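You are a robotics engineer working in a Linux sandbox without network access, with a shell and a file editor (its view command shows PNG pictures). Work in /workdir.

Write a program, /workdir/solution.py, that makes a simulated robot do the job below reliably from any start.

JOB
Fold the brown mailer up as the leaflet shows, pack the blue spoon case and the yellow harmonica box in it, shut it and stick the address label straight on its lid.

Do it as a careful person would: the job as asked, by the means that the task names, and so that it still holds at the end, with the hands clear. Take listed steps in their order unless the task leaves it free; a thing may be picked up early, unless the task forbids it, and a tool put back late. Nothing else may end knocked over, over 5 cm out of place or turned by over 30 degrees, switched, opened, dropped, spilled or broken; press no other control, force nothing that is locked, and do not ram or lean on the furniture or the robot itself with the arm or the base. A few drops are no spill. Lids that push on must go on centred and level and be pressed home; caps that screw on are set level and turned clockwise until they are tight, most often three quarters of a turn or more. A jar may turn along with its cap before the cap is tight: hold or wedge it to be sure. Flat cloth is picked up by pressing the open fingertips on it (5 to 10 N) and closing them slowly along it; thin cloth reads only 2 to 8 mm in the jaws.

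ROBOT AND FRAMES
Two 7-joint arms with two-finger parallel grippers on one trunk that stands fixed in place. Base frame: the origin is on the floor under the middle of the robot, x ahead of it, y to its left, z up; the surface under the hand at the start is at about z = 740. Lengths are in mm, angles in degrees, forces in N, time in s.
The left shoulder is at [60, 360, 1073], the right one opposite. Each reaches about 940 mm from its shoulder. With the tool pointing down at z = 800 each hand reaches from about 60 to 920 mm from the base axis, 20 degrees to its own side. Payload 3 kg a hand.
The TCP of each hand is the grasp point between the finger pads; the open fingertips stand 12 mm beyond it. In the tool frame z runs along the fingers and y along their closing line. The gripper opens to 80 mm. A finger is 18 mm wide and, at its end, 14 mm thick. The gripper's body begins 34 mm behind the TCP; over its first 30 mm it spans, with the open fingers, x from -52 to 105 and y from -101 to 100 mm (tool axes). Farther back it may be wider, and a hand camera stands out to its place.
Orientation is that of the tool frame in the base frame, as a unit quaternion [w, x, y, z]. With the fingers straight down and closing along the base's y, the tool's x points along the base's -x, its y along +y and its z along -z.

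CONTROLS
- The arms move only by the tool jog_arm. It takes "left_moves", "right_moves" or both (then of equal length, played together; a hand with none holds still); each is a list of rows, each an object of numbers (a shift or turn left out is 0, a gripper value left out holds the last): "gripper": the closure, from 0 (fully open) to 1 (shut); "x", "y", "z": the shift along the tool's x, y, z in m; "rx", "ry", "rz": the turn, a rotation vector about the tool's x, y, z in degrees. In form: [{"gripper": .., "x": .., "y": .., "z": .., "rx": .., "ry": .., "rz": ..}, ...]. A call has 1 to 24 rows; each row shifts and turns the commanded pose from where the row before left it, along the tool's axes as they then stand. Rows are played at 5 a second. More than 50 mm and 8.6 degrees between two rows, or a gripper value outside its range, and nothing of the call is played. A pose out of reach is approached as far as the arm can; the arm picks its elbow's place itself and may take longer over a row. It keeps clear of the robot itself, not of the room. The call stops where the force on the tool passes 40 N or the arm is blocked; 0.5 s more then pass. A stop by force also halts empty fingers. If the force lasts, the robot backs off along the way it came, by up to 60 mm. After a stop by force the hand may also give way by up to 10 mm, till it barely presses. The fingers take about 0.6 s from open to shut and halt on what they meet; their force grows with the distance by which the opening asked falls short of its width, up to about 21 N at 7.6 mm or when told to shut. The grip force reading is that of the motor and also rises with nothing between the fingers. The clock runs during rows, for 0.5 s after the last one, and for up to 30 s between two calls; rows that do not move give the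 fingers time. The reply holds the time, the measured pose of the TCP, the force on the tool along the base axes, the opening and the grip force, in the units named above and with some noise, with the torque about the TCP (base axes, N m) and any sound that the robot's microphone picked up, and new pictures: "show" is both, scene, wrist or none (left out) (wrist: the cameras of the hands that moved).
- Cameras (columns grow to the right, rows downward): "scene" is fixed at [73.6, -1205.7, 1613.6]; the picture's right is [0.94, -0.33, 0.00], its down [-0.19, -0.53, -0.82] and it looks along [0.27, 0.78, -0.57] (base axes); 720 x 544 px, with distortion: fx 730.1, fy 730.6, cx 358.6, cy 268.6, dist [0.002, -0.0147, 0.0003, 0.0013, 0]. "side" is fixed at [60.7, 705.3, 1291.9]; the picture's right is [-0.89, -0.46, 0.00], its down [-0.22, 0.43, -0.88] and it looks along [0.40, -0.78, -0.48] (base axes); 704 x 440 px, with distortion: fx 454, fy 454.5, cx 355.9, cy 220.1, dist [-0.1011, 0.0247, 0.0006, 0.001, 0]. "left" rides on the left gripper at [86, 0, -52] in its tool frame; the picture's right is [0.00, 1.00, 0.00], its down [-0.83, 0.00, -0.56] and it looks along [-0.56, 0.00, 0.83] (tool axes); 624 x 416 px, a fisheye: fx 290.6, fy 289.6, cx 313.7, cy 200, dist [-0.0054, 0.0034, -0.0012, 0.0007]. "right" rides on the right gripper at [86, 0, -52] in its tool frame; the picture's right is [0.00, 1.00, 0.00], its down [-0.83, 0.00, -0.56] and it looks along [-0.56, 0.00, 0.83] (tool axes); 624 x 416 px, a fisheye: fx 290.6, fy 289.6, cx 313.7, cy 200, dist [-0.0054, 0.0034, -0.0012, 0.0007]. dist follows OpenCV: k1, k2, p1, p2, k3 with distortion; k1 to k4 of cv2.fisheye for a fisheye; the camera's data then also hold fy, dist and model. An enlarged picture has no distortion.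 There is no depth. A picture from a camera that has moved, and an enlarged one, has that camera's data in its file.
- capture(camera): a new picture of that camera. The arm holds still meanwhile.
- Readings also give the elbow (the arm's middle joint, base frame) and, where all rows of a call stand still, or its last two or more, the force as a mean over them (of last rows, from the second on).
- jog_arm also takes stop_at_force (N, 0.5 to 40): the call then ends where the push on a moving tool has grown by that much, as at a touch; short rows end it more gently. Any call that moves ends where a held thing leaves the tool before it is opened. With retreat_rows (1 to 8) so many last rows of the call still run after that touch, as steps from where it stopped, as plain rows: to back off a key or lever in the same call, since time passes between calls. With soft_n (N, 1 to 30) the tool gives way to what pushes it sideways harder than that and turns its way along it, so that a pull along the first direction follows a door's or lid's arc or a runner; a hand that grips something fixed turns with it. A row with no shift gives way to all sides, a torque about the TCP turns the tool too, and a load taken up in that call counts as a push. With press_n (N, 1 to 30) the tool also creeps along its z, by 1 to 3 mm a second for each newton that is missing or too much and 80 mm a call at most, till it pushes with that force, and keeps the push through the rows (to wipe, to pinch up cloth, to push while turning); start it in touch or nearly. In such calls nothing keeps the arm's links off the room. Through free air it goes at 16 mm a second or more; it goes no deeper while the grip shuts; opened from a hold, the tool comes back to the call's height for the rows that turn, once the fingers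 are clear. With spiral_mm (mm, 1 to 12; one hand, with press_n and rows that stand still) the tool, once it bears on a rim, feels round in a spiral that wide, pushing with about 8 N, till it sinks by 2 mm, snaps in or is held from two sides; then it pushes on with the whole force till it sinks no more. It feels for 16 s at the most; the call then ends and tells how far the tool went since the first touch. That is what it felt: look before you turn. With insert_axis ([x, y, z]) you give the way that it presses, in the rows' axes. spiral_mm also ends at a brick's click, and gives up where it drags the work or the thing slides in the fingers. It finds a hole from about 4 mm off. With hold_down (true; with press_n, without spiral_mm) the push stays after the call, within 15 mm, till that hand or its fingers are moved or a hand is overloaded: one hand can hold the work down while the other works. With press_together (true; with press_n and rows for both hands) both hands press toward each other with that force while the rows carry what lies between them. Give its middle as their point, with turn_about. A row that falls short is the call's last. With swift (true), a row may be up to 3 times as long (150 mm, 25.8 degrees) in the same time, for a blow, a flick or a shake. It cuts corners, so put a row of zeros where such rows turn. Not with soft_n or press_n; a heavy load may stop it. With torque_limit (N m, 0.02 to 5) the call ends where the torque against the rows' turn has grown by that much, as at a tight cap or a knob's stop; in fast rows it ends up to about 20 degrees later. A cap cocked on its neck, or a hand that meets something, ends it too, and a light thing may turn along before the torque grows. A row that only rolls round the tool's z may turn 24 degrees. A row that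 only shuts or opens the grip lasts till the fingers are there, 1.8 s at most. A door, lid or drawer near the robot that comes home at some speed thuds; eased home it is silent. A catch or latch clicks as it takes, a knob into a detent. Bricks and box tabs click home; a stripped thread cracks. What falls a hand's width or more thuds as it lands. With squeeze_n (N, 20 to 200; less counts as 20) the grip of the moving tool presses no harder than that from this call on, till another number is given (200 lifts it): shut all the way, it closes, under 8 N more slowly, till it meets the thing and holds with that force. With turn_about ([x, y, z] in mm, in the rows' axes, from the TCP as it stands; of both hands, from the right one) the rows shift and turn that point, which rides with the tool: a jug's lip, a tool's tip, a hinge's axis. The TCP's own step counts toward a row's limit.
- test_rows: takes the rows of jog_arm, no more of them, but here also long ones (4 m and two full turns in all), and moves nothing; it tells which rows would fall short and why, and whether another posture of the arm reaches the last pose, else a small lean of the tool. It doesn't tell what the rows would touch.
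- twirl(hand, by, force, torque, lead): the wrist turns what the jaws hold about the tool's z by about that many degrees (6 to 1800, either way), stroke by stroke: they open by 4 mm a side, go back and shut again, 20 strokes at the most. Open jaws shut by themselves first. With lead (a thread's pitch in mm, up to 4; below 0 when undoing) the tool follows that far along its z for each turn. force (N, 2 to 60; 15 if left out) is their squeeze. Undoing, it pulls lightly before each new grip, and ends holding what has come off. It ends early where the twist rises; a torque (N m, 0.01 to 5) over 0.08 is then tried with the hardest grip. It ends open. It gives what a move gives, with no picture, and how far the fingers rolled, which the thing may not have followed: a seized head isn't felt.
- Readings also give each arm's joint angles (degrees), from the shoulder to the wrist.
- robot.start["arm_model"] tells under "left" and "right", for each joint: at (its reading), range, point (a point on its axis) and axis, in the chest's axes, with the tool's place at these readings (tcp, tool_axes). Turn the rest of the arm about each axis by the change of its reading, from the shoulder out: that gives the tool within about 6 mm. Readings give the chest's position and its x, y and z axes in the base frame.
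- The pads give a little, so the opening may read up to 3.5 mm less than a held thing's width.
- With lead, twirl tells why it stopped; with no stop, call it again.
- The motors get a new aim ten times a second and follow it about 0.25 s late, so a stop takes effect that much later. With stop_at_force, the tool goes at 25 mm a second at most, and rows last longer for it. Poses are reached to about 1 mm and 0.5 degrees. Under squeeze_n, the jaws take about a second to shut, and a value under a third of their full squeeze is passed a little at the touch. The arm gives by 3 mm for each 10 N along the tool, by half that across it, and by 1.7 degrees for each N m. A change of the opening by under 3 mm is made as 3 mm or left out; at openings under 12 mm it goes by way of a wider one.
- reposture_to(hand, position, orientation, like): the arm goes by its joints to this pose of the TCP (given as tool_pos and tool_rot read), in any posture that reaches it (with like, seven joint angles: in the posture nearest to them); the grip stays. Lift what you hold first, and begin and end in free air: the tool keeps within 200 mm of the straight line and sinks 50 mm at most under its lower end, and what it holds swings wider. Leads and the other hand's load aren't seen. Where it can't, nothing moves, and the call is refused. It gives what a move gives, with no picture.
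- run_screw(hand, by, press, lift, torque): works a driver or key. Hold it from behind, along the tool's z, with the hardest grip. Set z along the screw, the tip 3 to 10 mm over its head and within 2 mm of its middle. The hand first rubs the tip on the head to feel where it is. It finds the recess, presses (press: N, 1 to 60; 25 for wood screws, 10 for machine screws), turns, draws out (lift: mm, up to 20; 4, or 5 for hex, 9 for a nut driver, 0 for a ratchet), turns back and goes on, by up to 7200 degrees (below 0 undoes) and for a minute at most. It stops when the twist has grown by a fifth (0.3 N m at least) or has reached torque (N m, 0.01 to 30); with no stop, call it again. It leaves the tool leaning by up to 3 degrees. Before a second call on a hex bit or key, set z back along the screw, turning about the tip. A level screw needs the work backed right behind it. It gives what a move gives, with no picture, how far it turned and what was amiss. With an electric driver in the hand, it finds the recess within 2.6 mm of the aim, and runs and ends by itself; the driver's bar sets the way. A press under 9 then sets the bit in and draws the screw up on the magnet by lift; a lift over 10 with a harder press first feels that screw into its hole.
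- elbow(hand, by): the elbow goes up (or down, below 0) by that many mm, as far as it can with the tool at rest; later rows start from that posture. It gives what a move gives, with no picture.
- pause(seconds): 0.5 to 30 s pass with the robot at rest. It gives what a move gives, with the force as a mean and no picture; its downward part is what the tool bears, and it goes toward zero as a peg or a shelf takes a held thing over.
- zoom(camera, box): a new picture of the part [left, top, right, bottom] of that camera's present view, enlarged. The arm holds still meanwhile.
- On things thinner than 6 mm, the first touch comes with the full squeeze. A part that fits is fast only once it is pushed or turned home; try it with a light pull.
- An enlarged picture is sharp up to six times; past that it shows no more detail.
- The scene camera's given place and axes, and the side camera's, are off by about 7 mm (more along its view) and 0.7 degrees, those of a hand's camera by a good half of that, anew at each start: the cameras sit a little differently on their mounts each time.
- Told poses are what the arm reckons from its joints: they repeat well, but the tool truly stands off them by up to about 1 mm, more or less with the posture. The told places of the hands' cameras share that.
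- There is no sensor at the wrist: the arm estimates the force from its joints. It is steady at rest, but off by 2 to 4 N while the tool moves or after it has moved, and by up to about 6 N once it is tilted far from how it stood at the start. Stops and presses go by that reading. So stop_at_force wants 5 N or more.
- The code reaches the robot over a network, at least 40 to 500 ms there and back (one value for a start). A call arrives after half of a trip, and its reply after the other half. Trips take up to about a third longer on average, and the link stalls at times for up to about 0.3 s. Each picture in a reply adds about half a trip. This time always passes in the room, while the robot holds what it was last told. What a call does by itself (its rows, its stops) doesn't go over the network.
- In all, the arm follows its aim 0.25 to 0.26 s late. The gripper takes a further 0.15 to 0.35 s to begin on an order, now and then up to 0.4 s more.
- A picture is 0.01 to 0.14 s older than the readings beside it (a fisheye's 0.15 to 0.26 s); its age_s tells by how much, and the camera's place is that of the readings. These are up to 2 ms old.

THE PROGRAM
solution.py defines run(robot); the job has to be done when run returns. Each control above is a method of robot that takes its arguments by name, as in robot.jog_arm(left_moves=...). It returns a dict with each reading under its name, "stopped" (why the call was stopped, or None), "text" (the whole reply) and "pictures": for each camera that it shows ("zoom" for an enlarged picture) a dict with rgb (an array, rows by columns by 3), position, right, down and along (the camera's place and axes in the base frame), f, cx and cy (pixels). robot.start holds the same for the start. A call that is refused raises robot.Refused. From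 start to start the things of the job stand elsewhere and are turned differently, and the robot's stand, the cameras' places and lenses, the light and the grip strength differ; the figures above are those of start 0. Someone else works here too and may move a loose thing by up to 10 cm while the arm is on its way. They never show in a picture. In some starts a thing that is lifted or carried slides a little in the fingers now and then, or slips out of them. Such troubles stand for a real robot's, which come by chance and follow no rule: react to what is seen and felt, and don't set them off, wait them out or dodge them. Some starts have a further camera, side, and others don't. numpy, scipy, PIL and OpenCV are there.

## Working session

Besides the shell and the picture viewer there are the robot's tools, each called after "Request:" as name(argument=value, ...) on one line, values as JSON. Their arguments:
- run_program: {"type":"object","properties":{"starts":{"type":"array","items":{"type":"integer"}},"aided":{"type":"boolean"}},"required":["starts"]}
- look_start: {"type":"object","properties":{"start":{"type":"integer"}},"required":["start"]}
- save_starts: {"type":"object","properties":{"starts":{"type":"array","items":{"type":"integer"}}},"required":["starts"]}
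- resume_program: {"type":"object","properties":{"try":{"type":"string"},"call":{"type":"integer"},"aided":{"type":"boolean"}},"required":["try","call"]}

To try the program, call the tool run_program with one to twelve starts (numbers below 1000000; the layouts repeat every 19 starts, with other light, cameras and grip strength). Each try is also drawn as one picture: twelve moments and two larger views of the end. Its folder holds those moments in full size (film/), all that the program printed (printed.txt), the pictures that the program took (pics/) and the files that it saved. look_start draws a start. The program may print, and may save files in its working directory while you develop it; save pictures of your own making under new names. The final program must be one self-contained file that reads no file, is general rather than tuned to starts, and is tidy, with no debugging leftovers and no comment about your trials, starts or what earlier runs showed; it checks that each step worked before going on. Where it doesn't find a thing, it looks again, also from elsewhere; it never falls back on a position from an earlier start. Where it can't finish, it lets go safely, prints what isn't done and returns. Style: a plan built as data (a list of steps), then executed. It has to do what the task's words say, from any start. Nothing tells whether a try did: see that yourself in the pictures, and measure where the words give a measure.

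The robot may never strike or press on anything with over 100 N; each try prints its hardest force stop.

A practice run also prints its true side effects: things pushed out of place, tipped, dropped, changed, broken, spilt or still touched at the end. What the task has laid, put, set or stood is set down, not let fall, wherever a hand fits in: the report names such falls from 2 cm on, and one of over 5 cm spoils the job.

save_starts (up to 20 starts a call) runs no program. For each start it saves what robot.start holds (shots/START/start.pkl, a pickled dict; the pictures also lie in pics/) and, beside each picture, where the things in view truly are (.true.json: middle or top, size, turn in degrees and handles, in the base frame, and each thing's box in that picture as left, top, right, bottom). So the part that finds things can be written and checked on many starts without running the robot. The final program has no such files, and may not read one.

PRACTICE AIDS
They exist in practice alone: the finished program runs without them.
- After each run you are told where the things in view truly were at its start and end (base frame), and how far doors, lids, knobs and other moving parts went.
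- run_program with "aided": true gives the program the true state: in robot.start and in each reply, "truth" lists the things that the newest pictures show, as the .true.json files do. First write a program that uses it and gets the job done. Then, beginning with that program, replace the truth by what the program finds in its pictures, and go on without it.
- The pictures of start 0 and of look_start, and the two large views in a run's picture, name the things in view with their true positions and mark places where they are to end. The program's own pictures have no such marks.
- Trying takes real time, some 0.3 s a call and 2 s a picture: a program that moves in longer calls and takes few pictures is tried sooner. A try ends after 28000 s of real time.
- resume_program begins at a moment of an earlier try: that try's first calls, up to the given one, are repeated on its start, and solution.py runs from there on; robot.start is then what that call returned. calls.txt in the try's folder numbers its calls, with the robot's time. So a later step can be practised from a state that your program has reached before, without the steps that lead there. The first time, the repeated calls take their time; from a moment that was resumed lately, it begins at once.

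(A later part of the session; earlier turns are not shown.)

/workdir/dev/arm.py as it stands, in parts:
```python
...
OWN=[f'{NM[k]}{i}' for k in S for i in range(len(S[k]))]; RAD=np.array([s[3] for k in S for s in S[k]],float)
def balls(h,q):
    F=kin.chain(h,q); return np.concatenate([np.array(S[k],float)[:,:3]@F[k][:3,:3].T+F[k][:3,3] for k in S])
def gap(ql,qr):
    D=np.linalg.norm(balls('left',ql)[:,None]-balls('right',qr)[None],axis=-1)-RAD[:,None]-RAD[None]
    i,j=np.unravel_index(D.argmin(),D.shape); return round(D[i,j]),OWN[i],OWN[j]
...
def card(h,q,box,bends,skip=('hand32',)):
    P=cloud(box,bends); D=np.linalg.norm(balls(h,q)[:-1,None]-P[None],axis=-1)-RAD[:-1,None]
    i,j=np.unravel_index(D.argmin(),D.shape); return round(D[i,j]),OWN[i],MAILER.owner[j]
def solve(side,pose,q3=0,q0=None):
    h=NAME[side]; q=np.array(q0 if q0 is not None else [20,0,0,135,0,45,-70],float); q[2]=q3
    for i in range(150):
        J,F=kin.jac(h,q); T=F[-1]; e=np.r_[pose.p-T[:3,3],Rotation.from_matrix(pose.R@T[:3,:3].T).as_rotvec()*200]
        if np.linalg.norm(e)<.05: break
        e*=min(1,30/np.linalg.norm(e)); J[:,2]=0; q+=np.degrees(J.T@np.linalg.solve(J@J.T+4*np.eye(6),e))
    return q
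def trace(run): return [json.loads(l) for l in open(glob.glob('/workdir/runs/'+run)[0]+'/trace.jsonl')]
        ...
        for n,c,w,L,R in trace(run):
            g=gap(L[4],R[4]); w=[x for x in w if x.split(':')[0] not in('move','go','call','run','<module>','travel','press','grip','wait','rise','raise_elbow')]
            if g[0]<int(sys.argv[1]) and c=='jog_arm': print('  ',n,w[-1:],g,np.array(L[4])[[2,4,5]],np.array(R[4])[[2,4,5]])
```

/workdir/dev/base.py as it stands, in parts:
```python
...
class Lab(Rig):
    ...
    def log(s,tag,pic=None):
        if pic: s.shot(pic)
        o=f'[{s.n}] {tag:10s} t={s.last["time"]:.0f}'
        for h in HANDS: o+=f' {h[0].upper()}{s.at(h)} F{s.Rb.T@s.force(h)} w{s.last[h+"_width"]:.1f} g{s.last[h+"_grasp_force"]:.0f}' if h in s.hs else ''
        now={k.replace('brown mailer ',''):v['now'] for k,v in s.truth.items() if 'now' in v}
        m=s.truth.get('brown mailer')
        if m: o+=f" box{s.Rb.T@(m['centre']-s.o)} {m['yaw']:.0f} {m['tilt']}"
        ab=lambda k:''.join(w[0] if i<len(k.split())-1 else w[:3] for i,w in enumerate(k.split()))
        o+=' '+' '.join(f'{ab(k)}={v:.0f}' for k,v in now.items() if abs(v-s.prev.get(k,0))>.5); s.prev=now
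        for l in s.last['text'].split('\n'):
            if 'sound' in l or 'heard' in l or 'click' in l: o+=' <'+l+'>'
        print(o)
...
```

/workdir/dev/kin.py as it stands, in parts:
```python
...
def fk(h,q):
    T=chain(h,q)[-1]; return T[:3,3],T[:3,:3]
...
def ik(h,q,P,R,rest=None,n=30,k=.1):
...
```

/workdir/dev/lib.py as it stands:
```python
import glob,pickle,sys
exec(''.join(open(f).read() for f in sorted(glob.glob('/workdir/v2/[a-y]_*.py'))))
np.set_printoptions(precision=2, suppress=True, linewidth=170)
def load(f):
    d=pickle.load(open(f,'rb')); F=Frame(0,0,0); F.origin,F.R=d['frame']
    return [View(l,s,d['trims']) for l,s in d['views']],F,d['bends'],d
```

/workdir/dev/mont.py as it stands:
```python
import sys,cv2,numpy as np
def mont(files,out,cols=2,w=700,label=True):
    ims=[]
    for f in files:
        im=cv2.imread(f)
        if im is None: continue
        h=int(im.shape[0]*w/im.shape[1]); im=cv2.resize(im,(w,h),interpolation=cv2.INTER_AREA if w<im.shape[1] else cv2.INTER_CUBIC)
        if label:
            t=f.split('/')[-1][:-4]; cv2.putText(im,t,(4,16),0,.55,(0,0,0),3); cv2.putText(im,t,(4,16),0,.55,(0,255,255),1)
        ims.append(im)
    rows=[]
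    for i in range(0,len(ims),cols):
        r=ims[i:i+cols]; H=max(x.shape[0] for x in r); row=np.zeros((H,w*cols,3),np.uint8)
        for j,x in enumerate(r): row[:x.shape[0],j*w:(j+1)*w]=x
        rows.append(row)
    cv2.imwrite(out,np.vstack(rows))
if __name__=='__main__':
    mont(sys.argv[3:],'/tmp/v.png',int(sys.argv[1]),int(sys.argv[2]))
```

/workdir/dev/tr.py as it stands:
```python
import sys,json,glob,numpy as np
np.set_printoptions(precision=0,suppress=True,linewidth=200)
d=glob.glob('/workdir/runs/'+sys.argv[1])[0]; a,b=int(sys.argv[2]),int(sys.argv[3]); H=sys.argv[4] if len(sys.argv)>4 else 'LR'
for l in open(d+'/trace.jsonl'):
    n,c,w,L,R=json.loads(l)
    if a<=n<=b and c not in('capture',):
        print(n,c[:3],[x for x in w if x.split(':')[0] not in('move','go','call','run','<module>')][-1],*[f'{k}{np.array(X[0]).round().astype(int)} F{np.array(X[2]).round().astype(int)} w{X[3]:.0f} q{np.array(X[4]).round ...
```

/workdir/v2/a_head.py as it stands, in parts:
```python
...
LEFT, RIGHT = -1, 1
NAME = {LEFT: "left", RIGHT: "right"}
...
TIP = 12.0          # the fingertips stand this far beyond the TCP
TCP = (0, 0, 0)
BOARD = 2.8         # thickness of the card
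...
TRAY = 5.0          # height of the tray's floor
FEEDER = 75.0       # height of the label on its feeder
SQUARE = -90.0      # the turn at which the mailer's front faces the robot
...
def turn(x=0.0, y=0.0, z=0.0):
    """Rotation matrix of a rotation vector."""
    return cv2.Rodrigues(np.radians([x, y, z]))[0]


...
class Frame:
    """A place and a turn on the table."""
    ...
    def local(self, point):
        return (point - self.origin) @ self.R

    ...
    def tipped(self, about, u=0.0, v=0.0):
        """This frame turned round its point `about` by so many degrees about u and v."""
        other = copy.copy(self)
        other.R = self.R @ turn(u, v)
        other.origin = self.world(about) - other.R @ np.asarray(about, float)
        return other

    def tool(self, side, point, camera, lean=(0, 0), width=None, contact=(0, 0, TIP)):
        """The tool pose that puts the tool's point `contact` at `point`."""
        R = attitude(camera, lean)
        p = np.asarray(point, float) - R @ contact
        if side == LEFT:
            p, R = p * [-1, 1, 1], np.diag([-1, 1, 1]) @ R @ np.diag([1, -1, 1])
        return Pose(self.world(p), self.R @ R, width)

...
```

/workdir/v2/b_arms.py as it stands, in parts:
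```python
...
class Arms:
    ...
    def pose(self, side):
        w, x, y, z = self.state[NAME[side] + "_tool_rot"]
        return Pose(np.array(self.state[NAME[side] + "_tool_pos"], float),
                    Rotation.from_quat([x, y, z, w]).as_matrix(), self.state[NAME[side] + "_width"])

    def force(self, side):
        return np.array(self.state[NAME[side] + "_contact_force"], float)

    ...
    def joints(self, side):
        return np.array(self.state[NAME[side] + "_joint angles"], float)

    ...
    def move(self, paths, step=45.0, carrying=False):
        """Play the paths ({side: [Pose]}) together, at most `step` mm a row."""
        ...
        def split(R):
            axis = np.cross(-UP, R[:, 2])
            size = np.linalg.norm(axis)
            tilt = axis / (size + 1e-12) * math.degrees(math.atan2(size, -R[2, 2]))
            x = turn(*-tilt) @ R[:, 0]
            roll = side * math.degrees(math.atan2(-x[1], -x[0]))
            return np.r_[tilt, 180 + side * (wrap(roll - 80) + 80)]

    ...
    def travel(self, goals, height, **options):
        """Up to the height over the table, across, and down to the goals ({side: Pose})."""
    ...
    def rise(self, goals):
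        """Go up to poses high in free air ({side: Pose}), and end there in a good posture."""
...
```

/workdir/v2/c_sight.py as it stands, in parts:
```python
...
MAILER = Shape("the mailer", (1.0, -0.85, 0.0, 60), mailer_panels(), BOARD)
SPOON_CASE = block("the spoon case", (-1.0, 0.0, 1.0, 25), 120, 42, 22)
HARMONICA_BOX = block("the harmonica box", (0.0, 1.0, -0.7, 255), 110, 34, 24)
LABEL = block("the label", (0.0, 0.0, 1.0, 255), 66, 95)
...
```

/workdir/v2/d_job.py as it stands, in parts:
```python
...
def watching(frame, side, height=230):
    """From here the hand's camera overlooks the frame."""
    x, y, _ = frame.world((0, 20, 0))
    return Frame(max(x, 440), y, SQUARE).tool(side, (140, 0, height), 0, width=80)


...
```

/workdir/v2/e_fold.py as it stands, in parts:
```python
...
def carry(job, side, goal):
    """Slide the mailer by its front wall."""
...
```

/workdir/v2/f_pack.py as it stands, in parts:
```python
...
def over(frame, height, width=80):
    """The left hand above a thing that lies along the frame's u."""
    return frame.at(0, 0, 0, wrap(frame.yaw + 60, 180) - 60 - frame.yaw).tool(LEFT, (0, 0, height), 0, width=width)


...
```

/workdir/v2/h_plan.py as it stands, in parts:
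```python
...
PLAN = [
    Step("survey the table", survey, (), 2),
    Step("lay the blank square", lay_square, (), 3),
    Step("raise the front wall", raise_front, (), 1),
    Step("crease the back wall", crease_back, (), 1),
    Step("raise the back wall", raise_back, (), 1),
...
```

```bash
cd /workdir; cat > dev/dry.py <<'EOF'
"""dry.py first last [trials] [x y]: play the plan's steps on a fake robot; worst clearances per line"""
import sys; A=sys.argv[1:]; __name__='x'
exec(open('/workdir/dev/arm.py').read())
SRC=''.join(open(f).read() for f in sorted(glob.glob('/workdir/v2/[a-y]_*.py'))).split('\n')
first,last=int(A[0]),int(A[1]); trials=int(A[2]) if len(A)>2 else 2; OFF=np.array([float(a) for a in A[3:5]] or [0,0])
SKIP=('move','go','call','run','<module>','travel','press','grip','wait','rise','raise_elbow','jog_arm','play','note','<genexpr>','<listcomp>')
worst={}; require=lambda *a:None
class Fake:
    Refused=KeyError
    def __init__(s,rng):
        s.rng=rng; s.q={'left':np.array([21.6,-2.2,6.3,125.6,.3,56.6,27.8]),'right':np.array([1.4,-31.4,4.6,149.3,2.7,62.1,4.1])}
        s.T={h:kin.fk(h,q) for h,q in s.q.items()}; s.w=dict(left=80,right=80); s.on=False; s.start=s.reply()
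    def reply(s):
        r=dict(stopped=None,text='',time=0)
        for h,(p,R) in s.T.items():
            x,y,z,w=Rotation.from_matrix(R).as_quat(); r.update({h+'_tool_pos':p,h+'_tool_rot':[w,x,y,z],h+'_width':s.w[h],h+'_contact_force':[0,0,0],h+'_joint angles':s.q[h],h+'_grasp_force':0})
        return r
    def note(s,where):
        if not s.on: return
        g=gap(s.q['left'],s.q['right']); key=(s.step,where)
        if g[0]<worst.get(key,(999,))[0]: worst[key]=(*g,*(np.round(q[[2,4,5]]).astype(int).tolist() for q in s.q.values()))
    def jog_arm(s,**a):
        where=[(t.lineno,t.name) for t in traceback.extract_stack() if t.name not in SKIP and t.filename=='<string>'][-1]
        rows={h:a[h+'_moves'] for h in s.q if h+'_moves' in a}
        for i in range(len(next(iter(rows.values())))):
            for h,rr in rows.items():
                r=rr[i]; p,R=s.T[h]; s.T[h]=p+R@[r['x'],r['y'],r['z']]*1000,R@turn(r['rx'],r['ry'],r['rz'])
                if 'gripper' in r: s.w[h]=80*(1-r['gripper'])
                if s.on:
                    s.q[h],e=kin.ik(h,s.q[h],*s.T[h],n=12)
                    if e>3: worst[(s.step,where,'reach')]=(-round(e),h,np.round(s.q[h]).tolist())
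            s.note(where)
        return s.reply()
    def elbow(s,hand,by): return s.reply()
    def pause(s,seconds): return s.reply()
class Dry(Job):
    def raise_elbow(s,side):
        r=s.robot
        if r.on and abs(r.q[NAME[side]][2])>10: r.q[NAME[side]]=solve(side,s.aim[side],r.rng.uniform(-10,10),r.q[NAME[side]])
    def untwist(s,side,goal):
        r=s.robot
        if r.on: r.q[NAME[side]]=solve(side,s.aim[side],r.rng.uniform(-12,12))
    def photograph(s,*sides): return []
    def look(s,*sides,loose=None,**k):
        sides=sides or [side for side in NAME if not s.holds[side]]; s.rise({side:watching(s.box,side) for side in sides})
    def shows(s,*a,**k): return True
    def site(s,patches,x,y): return Frame(x+OFF[0],y+OFF[1],SQUARE)
    def press(s,poses,n): s.move({k:[p] for k,p in poses.items()})
exec(open('/workdir/dev/dry_extra.py').read())
for t in range(trials):
    r=Fake(np.random.default_rng(t)); job=Dry(r); job.box=Frame(425+OFF[0],-40+OFF[1],SQUARE); job.bends={k:0 for k in MAILER.panels}
    job.seen={SPOON_CASE.name:Frame(450,380,-100,TRAY),HARMONICA_BOX.name:Frame(450,290,-100,TRAY),LABEL.name:Frame(480,-450,-90,FEEDER)}
    for n,step in enumerate(PLAN[:last+1]):
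        if n==0: continue
        if n==first:
            r.on=True
            for side in NAME: r.q[NAME[side]]=solve(side,job.aim[side],r.rng.uniform(-10,10))
        r.step=n; step.action(job,*step.arguments)
for k,v in sorted(worst.items()):
    if v[0]<40: print(k[0],k[1][1],SRC[k[1][0]-1].strip()[:60],'|',*v)
EOF
cat > dev/dry_extra.py <<'EOF'
find=lambda job,shape,*a:(job.travel({LEFT:over(job.seen[shape.name],110)},150),job.seen[shape.name])[1]
detect=lambda views,shape,*a:job.seen[shape.name]
EOF
time python3 dev/dry.py 1 16 2
```

```text
2 raise_front job.travel({RIGHT: hold(20), LEFT: push(-131, 20)}, 120) | 16 l61 fore7 [0, 0, 33] [-9, 16, 66]
2 raise_front job.go(LEFT, push(crease - 68, 10, 20), push(crease - 56, 9, | 35 hand5 hand12 [-47, -26, -4] [-8, 27, 73]
2 raise_front job.go(LEFT, *map(fold, span(156, 70, 8))) | 36 hand5 hand12 [-46, -26, -4] [-8, 27, 73]
3 crease_back job.go(LEFT, *map(lifted, span(0, 66, 4))) | 11 l70 fore1 [-1, 31, 56] [-6, 17, 42]
3 crease_back job.go(LEFT, *map(lifted, span(66, 40, 4))) | 13 l70 fore1 [-2, 31, 62] [-6, 17, 42]
3 crease_back job.go(RIGHT, job.shifted(RIGHT, 8 * UP), step=3) | 14 l70 fore1 [-2, 31, 62] [-7, 17, 42]
5 fold_ears job.go(side, *poses[-4:], step=8) | 36 l63 fore1 [4, 31, 13] [-22, 35, 31]
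5 fold_ears job.go(side, *poses[:-7:-1], poses[-6]._replace(p=poses[-6]. | 36 l63 fore1 [4, 31, 13] [-22, 35, 31]
7 fold_side job.go(side, *jaws((60, 52, 26, 55), (58, 38, 20, 53), (60,  | -5 hand0 hand10 [-17, 6, 4] [-17, 36, 20]
7 fold_side job.go(side, *jaws((80, 17, 0, 26)), step=2) | -6 hand0 hand10 [-17, 6, 4] [-20, 32, 21]
7 fold_side job.go(side, *jaws((87, 19.5, 0, 18)), step=1.5) | -5 hand0 hand10 [-17, 6, 4] [-22, 31, 22]
7 fold_side job.go(side, *jaws((97.5, 24, 2, 4)), step=1.5) | -2 hand0 hand10 [-17, 6, 4] [-22, 31, 22]
7 fold_side job.go(side, *jaws((97.5, 11, 0, 4)), step=1) | 1 hand0 hand10 [-17, 6, 4] [-21, 32, 21]
7 fold_side job.go(side, astride(17, 16)) | 0 hand0 hand10 [-17, 6, 4] [-22, 31, 22]
7 fold_side job.go(side, astride(10, 16), step=1.5) | 0 hand0 hand10 [-17, 6, 4] [-22, 31, 22]
7 fold_side job.go(side, astride(20, 26)) | 0 hand0 hand10 [-17, 6, 4] [-22, 30, 22]
7 fold_side job.go(side, astride(90, 26)) | 6 hand0 hand11 [-17, 6, 4] [-27, 26, 26]
7 fold_side job.look() | 20 l73 hand11 [-17, 6, 4] [-34, 17, 32]
11 fold_wing job.go(side, *map(fold, span(45, 160, 8))) | 36 l60 fore1 [-20, 26, 29] [1, 10, 36]
15 shut job.go(LEFT, backstop(66, 42), step=5) | 36 fore8 l74 [-1, 19, 82] [-10, 14, 27]
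15 shut job.go(RIGHT, *(on_lid(a, 47, 36, 43) for a in span(54, 75,  | 35 fore8 l74 [-1, 19, 82] [-10, 14, 27]
real	0m5.995s
user	0m6.132s
sys	0m0.051s
```

```bash
cd /workdir; cat > /tmp/scan.py <<'EOF'
__name__='x'; exec(open('/workdir/dev/arm.py').read())
box=Frame(425,-40,SQUARE)
for lu in (10,0,20):
  held=box.tool(LEFT,(76,-64,47),0,(lu,0),0,TCP)
  lifted=lambda a: box.carry(held, box.tipped((0, 64, BOARD / 2), u=-a).tipped((0, -64, BOARD / 2), u=a / 6))
  QL={(a,q3):solve(LEFT,lifted(a),q3) for a in (20,30,40,50,66) for q3 in (-10,10)}
  for u,w,lean in ((55,40,(0,16)),(70,26,(0,16)),(70,26,(8,16)),(70,26,(15,16)),(70,26,(15,24)),(80,10,(10,20))):
    hold=box.tool(RIGHT,(u,92,BOARD),90,lean,w,(9,0,TIP))
    print(lu,u,lean,[min((*gap(q,solve(RIGHT,hold,q3)),k[0]) for k,q in QL.items()) for q3 in (-10,10)])
print('raise_back hold')
for u,lean in ((212,10),(212,0),(200,0),(212,-5),(190,-5),(200,30),(200,45)):
    hold=box.tool(LEFT,(u,0,BOARD),0,(lean,0),80,(9,0,TIP))
    print(u,lean,[(min(card('left',q,box,{'back':a,'front':88})+(a,) for a in range(60,136,5)),q[[4,5]]) for q3 in (-10,10) for q in [solve(LEFT,hold,q3)]])
EOF
python3 /tmp/scan.py
```

```text
10 55 (0, 16) [(9, 'l70', 'fore1', 30), (20, 'hand11', 'hand0', 50)]
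10 70 (0, 16) [(22, 'l70', 'fore1', 30), (34, 'hand11', 'hand0', 50)]
10 70 (8, 16) [(34, 'l70', 'fore1', 40), (47, 'hand11', 'hand0', 50)]
10 70 (15, 16) [(49, 'l70', 'fore1', 40), (60, 'hand11', 'hand0', 50)]
10 70 (15, 24) [(53, 'l70', 'fore1', 50), (59, 'hand11', 'hand0', 66)]
10 80 (10, 20) [(49, 'l70', 'fore1', 40), (61, 'hand11', 'hand0', 50)]
0 55 (0, 16) [(-15, 'l70', 'fore1', 30), (7, 'l70', 'fore1', 30)]
0 70 (0, 16) [(-2, 'l70', 'fore1', 30), (20, 'l70', 'fore1', 30)]
0 70 (8, 16) [(10, 'l70', 'fore1', 40), (31, 'l70', 'fore1', 30)]
0 70 (15, 16) [(25, 'l70', 'fore1', 40), (39, 'l70', 'fore1', 40)]
0 70 (15, 24) [(29, 'l70', 'fore1', 50), (44, 'l63', 'fore1', 40)]
0 80 (10, 20) [(25, 'l70', 'fore1', 40), (41, 'l70', 'fore1', 40)]
20 55 (0, 16) [(25, 'hand1', 'fore1', 66), (29, 'hand11', 'hand0', 50)]
20 70 (0, 16) [(38, 'hand1', 'fore1', 66), (43, 'hand11', 'hand0', 50)]
20 70 (8, 16) [(52, 'hand1', 'fore1', 66), (56, 'hand11', 'hand0', 50)]
20 70 (15, 16) [(69, 'hand1', 'fore1', 66), (69, 'hand11', 'hand0', 50)]
20 70 (15, 24) [(69, 'hand11', 'hand0', 66), (69, 'hand11', 'hand0', 66)]
20 80 (10, 20) [(70, 'hand11', 'hand0', 50), (70, 'hand11', 'hand0', 50)]
raise_back hold
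212 10 [((41, 'hand1', np.str_('left front ear'), 60), array([69., 13.])), ((41, 'hand1', np.str_('left front ear'), 60), array([53.,  6.]))]
212 0 [((16, 'l70', np.str_('left wing'), 115), array([27.,  9.])), ((16, 'l70', np.str_('left wing'), 115), array([-27.,   9.]))]
200 0 [((4, 'l70', np.str_('left wing'), 115), array([26.,  9.])), ((4, 'l70', np.str_('left wing'), 115), array([-26.,   9.]))]
212 -5 [((3, 'l70', np.str_('left wing'), 115), array([-2., 11.])), ((3, 'l70', np.str_('left wing'), 115), array([-36.,  15.]))]
190 -5 [((-18, 'l70', np.str_('left wing'), 115), array([-0., 12.])), ((-18, 'l70', np.str_('left wing'), 115), array([-34.,  16.]))]
200 30 [((41, 'hand3', np.str_('left inner'), 60), array([95., 30.])), ((41, 'hand3', np.str_('left inner'), 60), array([92., 23.]))]
200 45 [((34, 'hand9', np.str_('left inner'), 60), array([99., 47.])), ((34, 'hand3', np.str_('left inner'), 60), array([95., 39.]))]
```

```bash
cd /workdir; python3 dev/tr.py 083_start39 105 111; ls runs/083_start39/pics | grep -E '^1(0[5-9]|1[01])' | grep png; python3 dev/mont.py 2 600 runs/083_start39/pics/106_scene.png runs/083_start39/pics/110_scene.png
```

```text
105 jog raise_back:791 L[421 161 756] F[-2 1 14] w80 q[46 24 -10 146 70 12 -120] R[690 -120 794] F[2 5 1] w0 q[7 45 9 99 52 41 -120]
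107 jog raise_back:793 L[421 161 756] F[-1 0 13] w80 q[46 24 -10 146 70 12 -120] R[567 -121 924] F[3 4 0] w0 q[8 13 11 129 57 41 -119]
108 jog raise_back:793 L[422 161 756] F[-1 -1 14] w80 q[46 24 -10 146 70 13 -121] R[376 -117 913] F[9 3 13] w0 q[15 -10 17 159 80 36 -129]
109 pau wait:156 L[422 161 756] F[-2 -1 14] w80 q[46 24 -10 146 70 13 -121] R[376 -117 913] F[8 3 12] w0 q[15 -10 17 159 79 36 -129]
111 jog raise_back:796 L[422 161 756] F[-2 1 14] w80 q[46 24 -10 146 70 12 -120] R[627 -213 891] F[0 5 1] w0 q[1 23 6 119 52 48 -124]
107_scene.png[ WARN:0@0.011] global loadsave.cpp:275 findDecoder imread_('runs/083_start39/pics/106_scene.png'): can't open/read file: check file path/integrity
[ WARN:0@0.011] global loadsave.cpp:275 findDecoder imread_('runs/083_start39/pics/110_scene.png'): can't open/read file: check file path/integrity
Traceback (most recent call last):
  File "/workdir/dev/mont.py", line 18, in <module>
    mont(sys.argv[3:],'/tmp/v.png',int(sys.argv[1]),int(sys.argv[2]))
    ~~~~^^^^^^^^^^^^^^^^^^^^^^^^^^^^^^^^^^^^^^^^^^^^^^^^^^^^^^^^^^^^^
  File "/workdir/dev/mont.py", line 16, in mont
    cv2.imwrite(out,np.vstack(rows))
                    ~~~~~~~~~^^^^^^
ValueError: need at least one array to concatenate
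```

View /tmp/v.png

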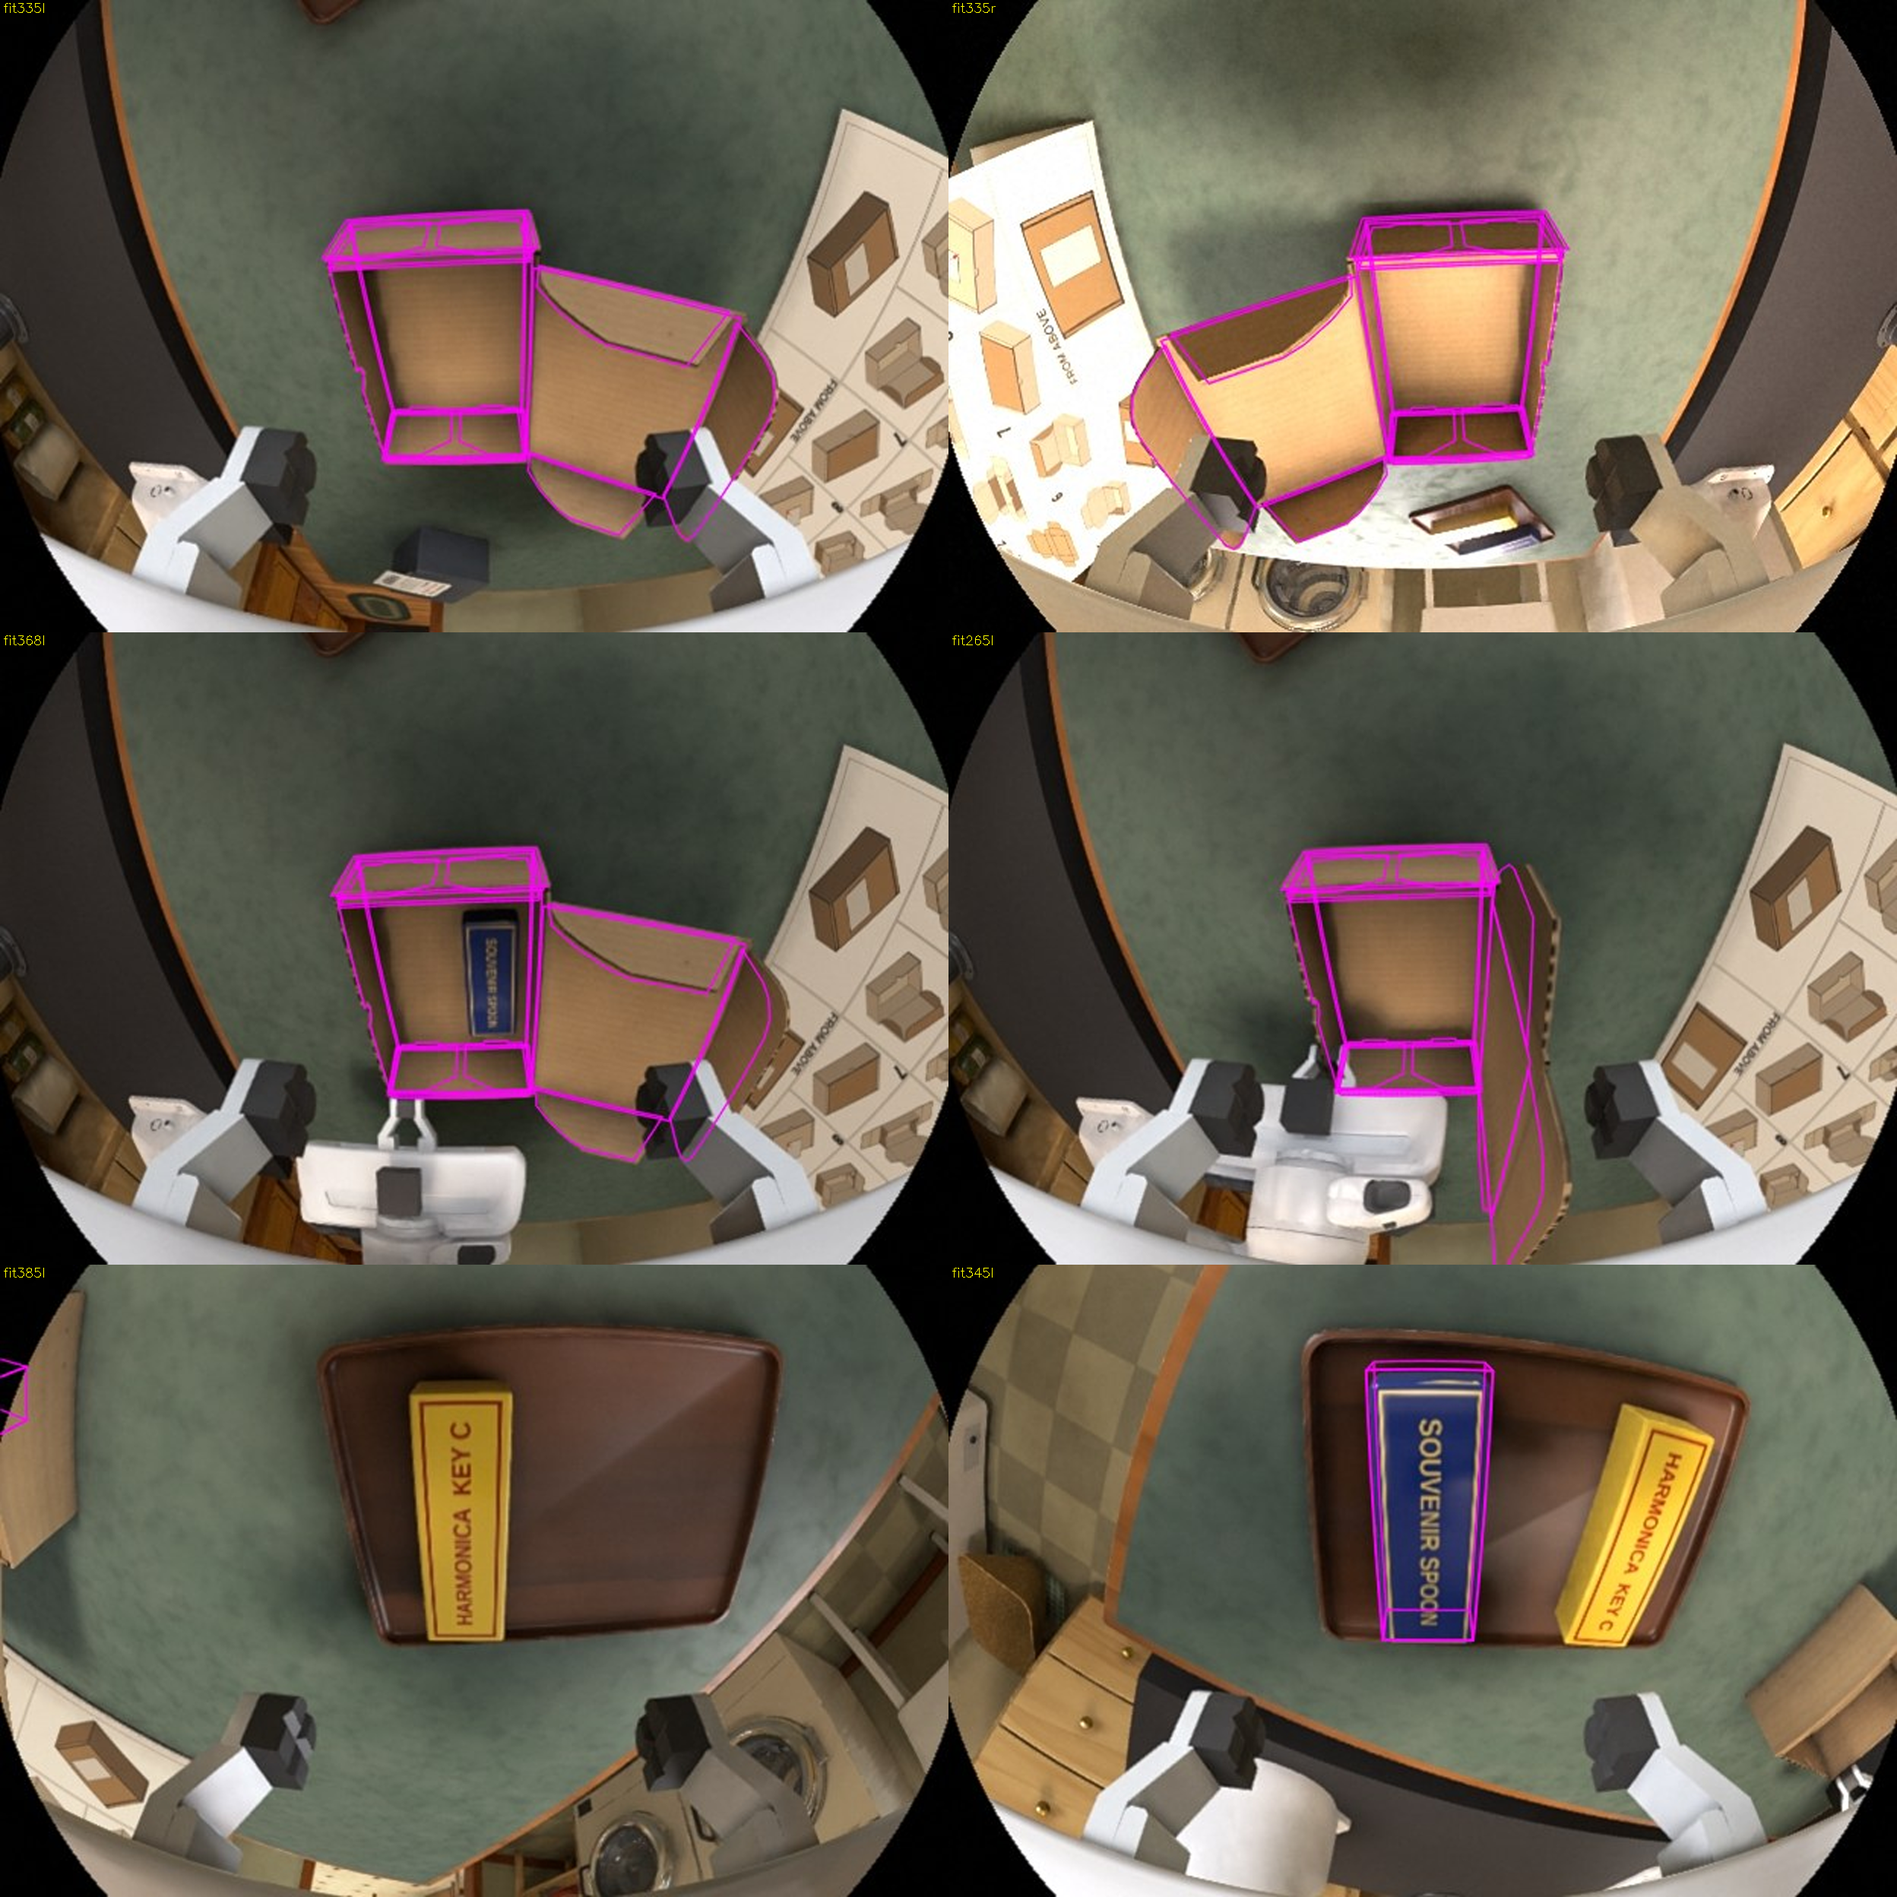

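```bash
cd /workdir; rm /tmp/v.png; sed -i '1i import os; os.path.exists("/tmp/v.png") and os.remove("/tmp/v.png")' dev/mont.py; ls runs/083_start39/pics | grep scene.png | tail -3; python3 dev/mont.py 2 560 $(ls runs/083_start39/pics/*_scene.png | tail -3 | head -2)
cat > /tmp/s.py <<'EOF'
__name__='x'; exec(open('/workdir/dev/arm.py').read())
q=[46,24,-10,146,70,12,-120]; box=Frame(424,-40,SQUARE)
for n,b,r in zip(OWN,balls('left',q),RAD):
    if n[:2] in('fo','l6','l7'): print(n,box.local(b),r)
EOF
python3 /tmp/s.py
```

```text
128_scene.png
133_scene.png
143_scene.png
fore0 [-220.  -93.  222.] 52.0
fore1 [-257. -117.  216.] 50.0
fore2 [-206. -118.  442.] 55.0
fore3 [-248. -138.  396.] 42.0
fore4 [-269. -146.  352.] 32.0
fore5 [-272. -143.  322.] 32.0
fore6 [-274. -140.  292.] 32.0
fore7 [-274. -135.  262.] 34.0
fore8 [-190.  -75.  227.] 48.0
l60 [-218.  -39.  223.] 45.0
l61 [-246.   -3.  254.] 46.0
l62 [-241.   -3.  220.] 46.0
l63 [-238.   -3.  205.] 46.0
l70 [-229.   -2.  151.] 45.0
l71 [-240.  -45.  138.] 24.0
l72 [-212.  -44.  143.] 24.0
l73 [-238.  -73.  133.] 20.0
l74 [-210.  -72.  138.] 20.0
```

View /tmp/v.png

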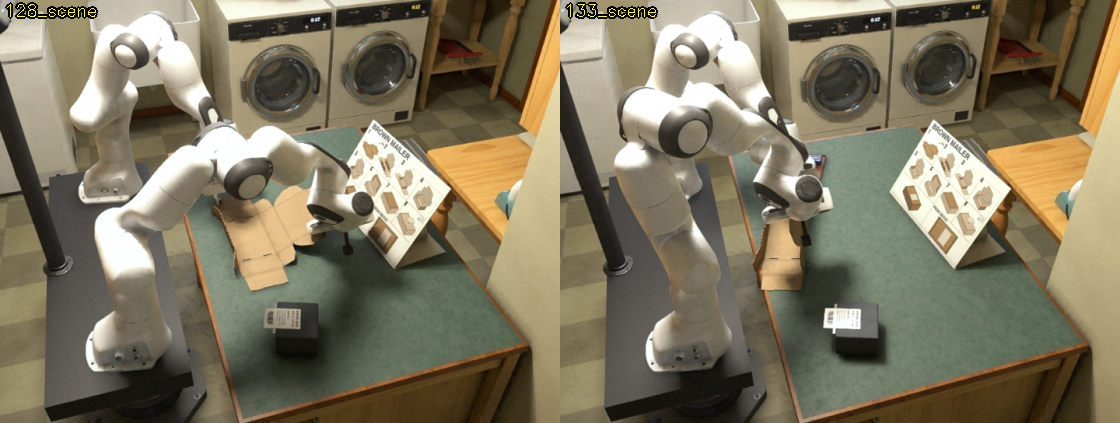

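```bash
cd /workdir; cat > /tmp/s.py <<'EOF'
__name__='x'; exec(open('/workdir/dev/arm.py').read())
def draw(png,qs,out):
    im=cv2.imread(png); c=json.load(open(png[:-3]+'json'))
    A=np.column_stack([c[k] for k in('right','down','along')])
    for h,q in qs.items():
        for n,b,r in zip(OWN,balls(h,q),RAD):
            if n[:2] in('fo','l6'):
                x=(b-np.array(c['position']))@A; p=cv2.projectPoints(x[None],np.zeros(3),np.zeros(3),np.array([[c['f'],0,c['cx']],[0,c.get('fy',c['f']),c['cy']],[0,0,1]]),np.array(c.get('dist',[0]*5),float))[0][0,0]
                cv2.circle(im,tuple(map(int,p)),int(r*c['f']/x[2]),(0,0,255) if h=='left' else (255,0,0),1,cv2.LINE_AA)
    cv2.imwrite(out,im)
T={t[0]:t for t in trace('083_start39')}
draw('runs/083_start39/pics/143_scene.png',{'left':T[119][3][4],'right':T[119][4][4]},'/tmp/a.png')
draw('runs/083_start39/pics/128_scene.png',{'left':T[106][3][4],'right':T[106][4][4]},'/tmp/b.png')
EOF
python3 /tmp/s.py; python3 dev/mont.py 2 620 /tmp/a.png /tmp/b.png
```

```text
(no output)
```

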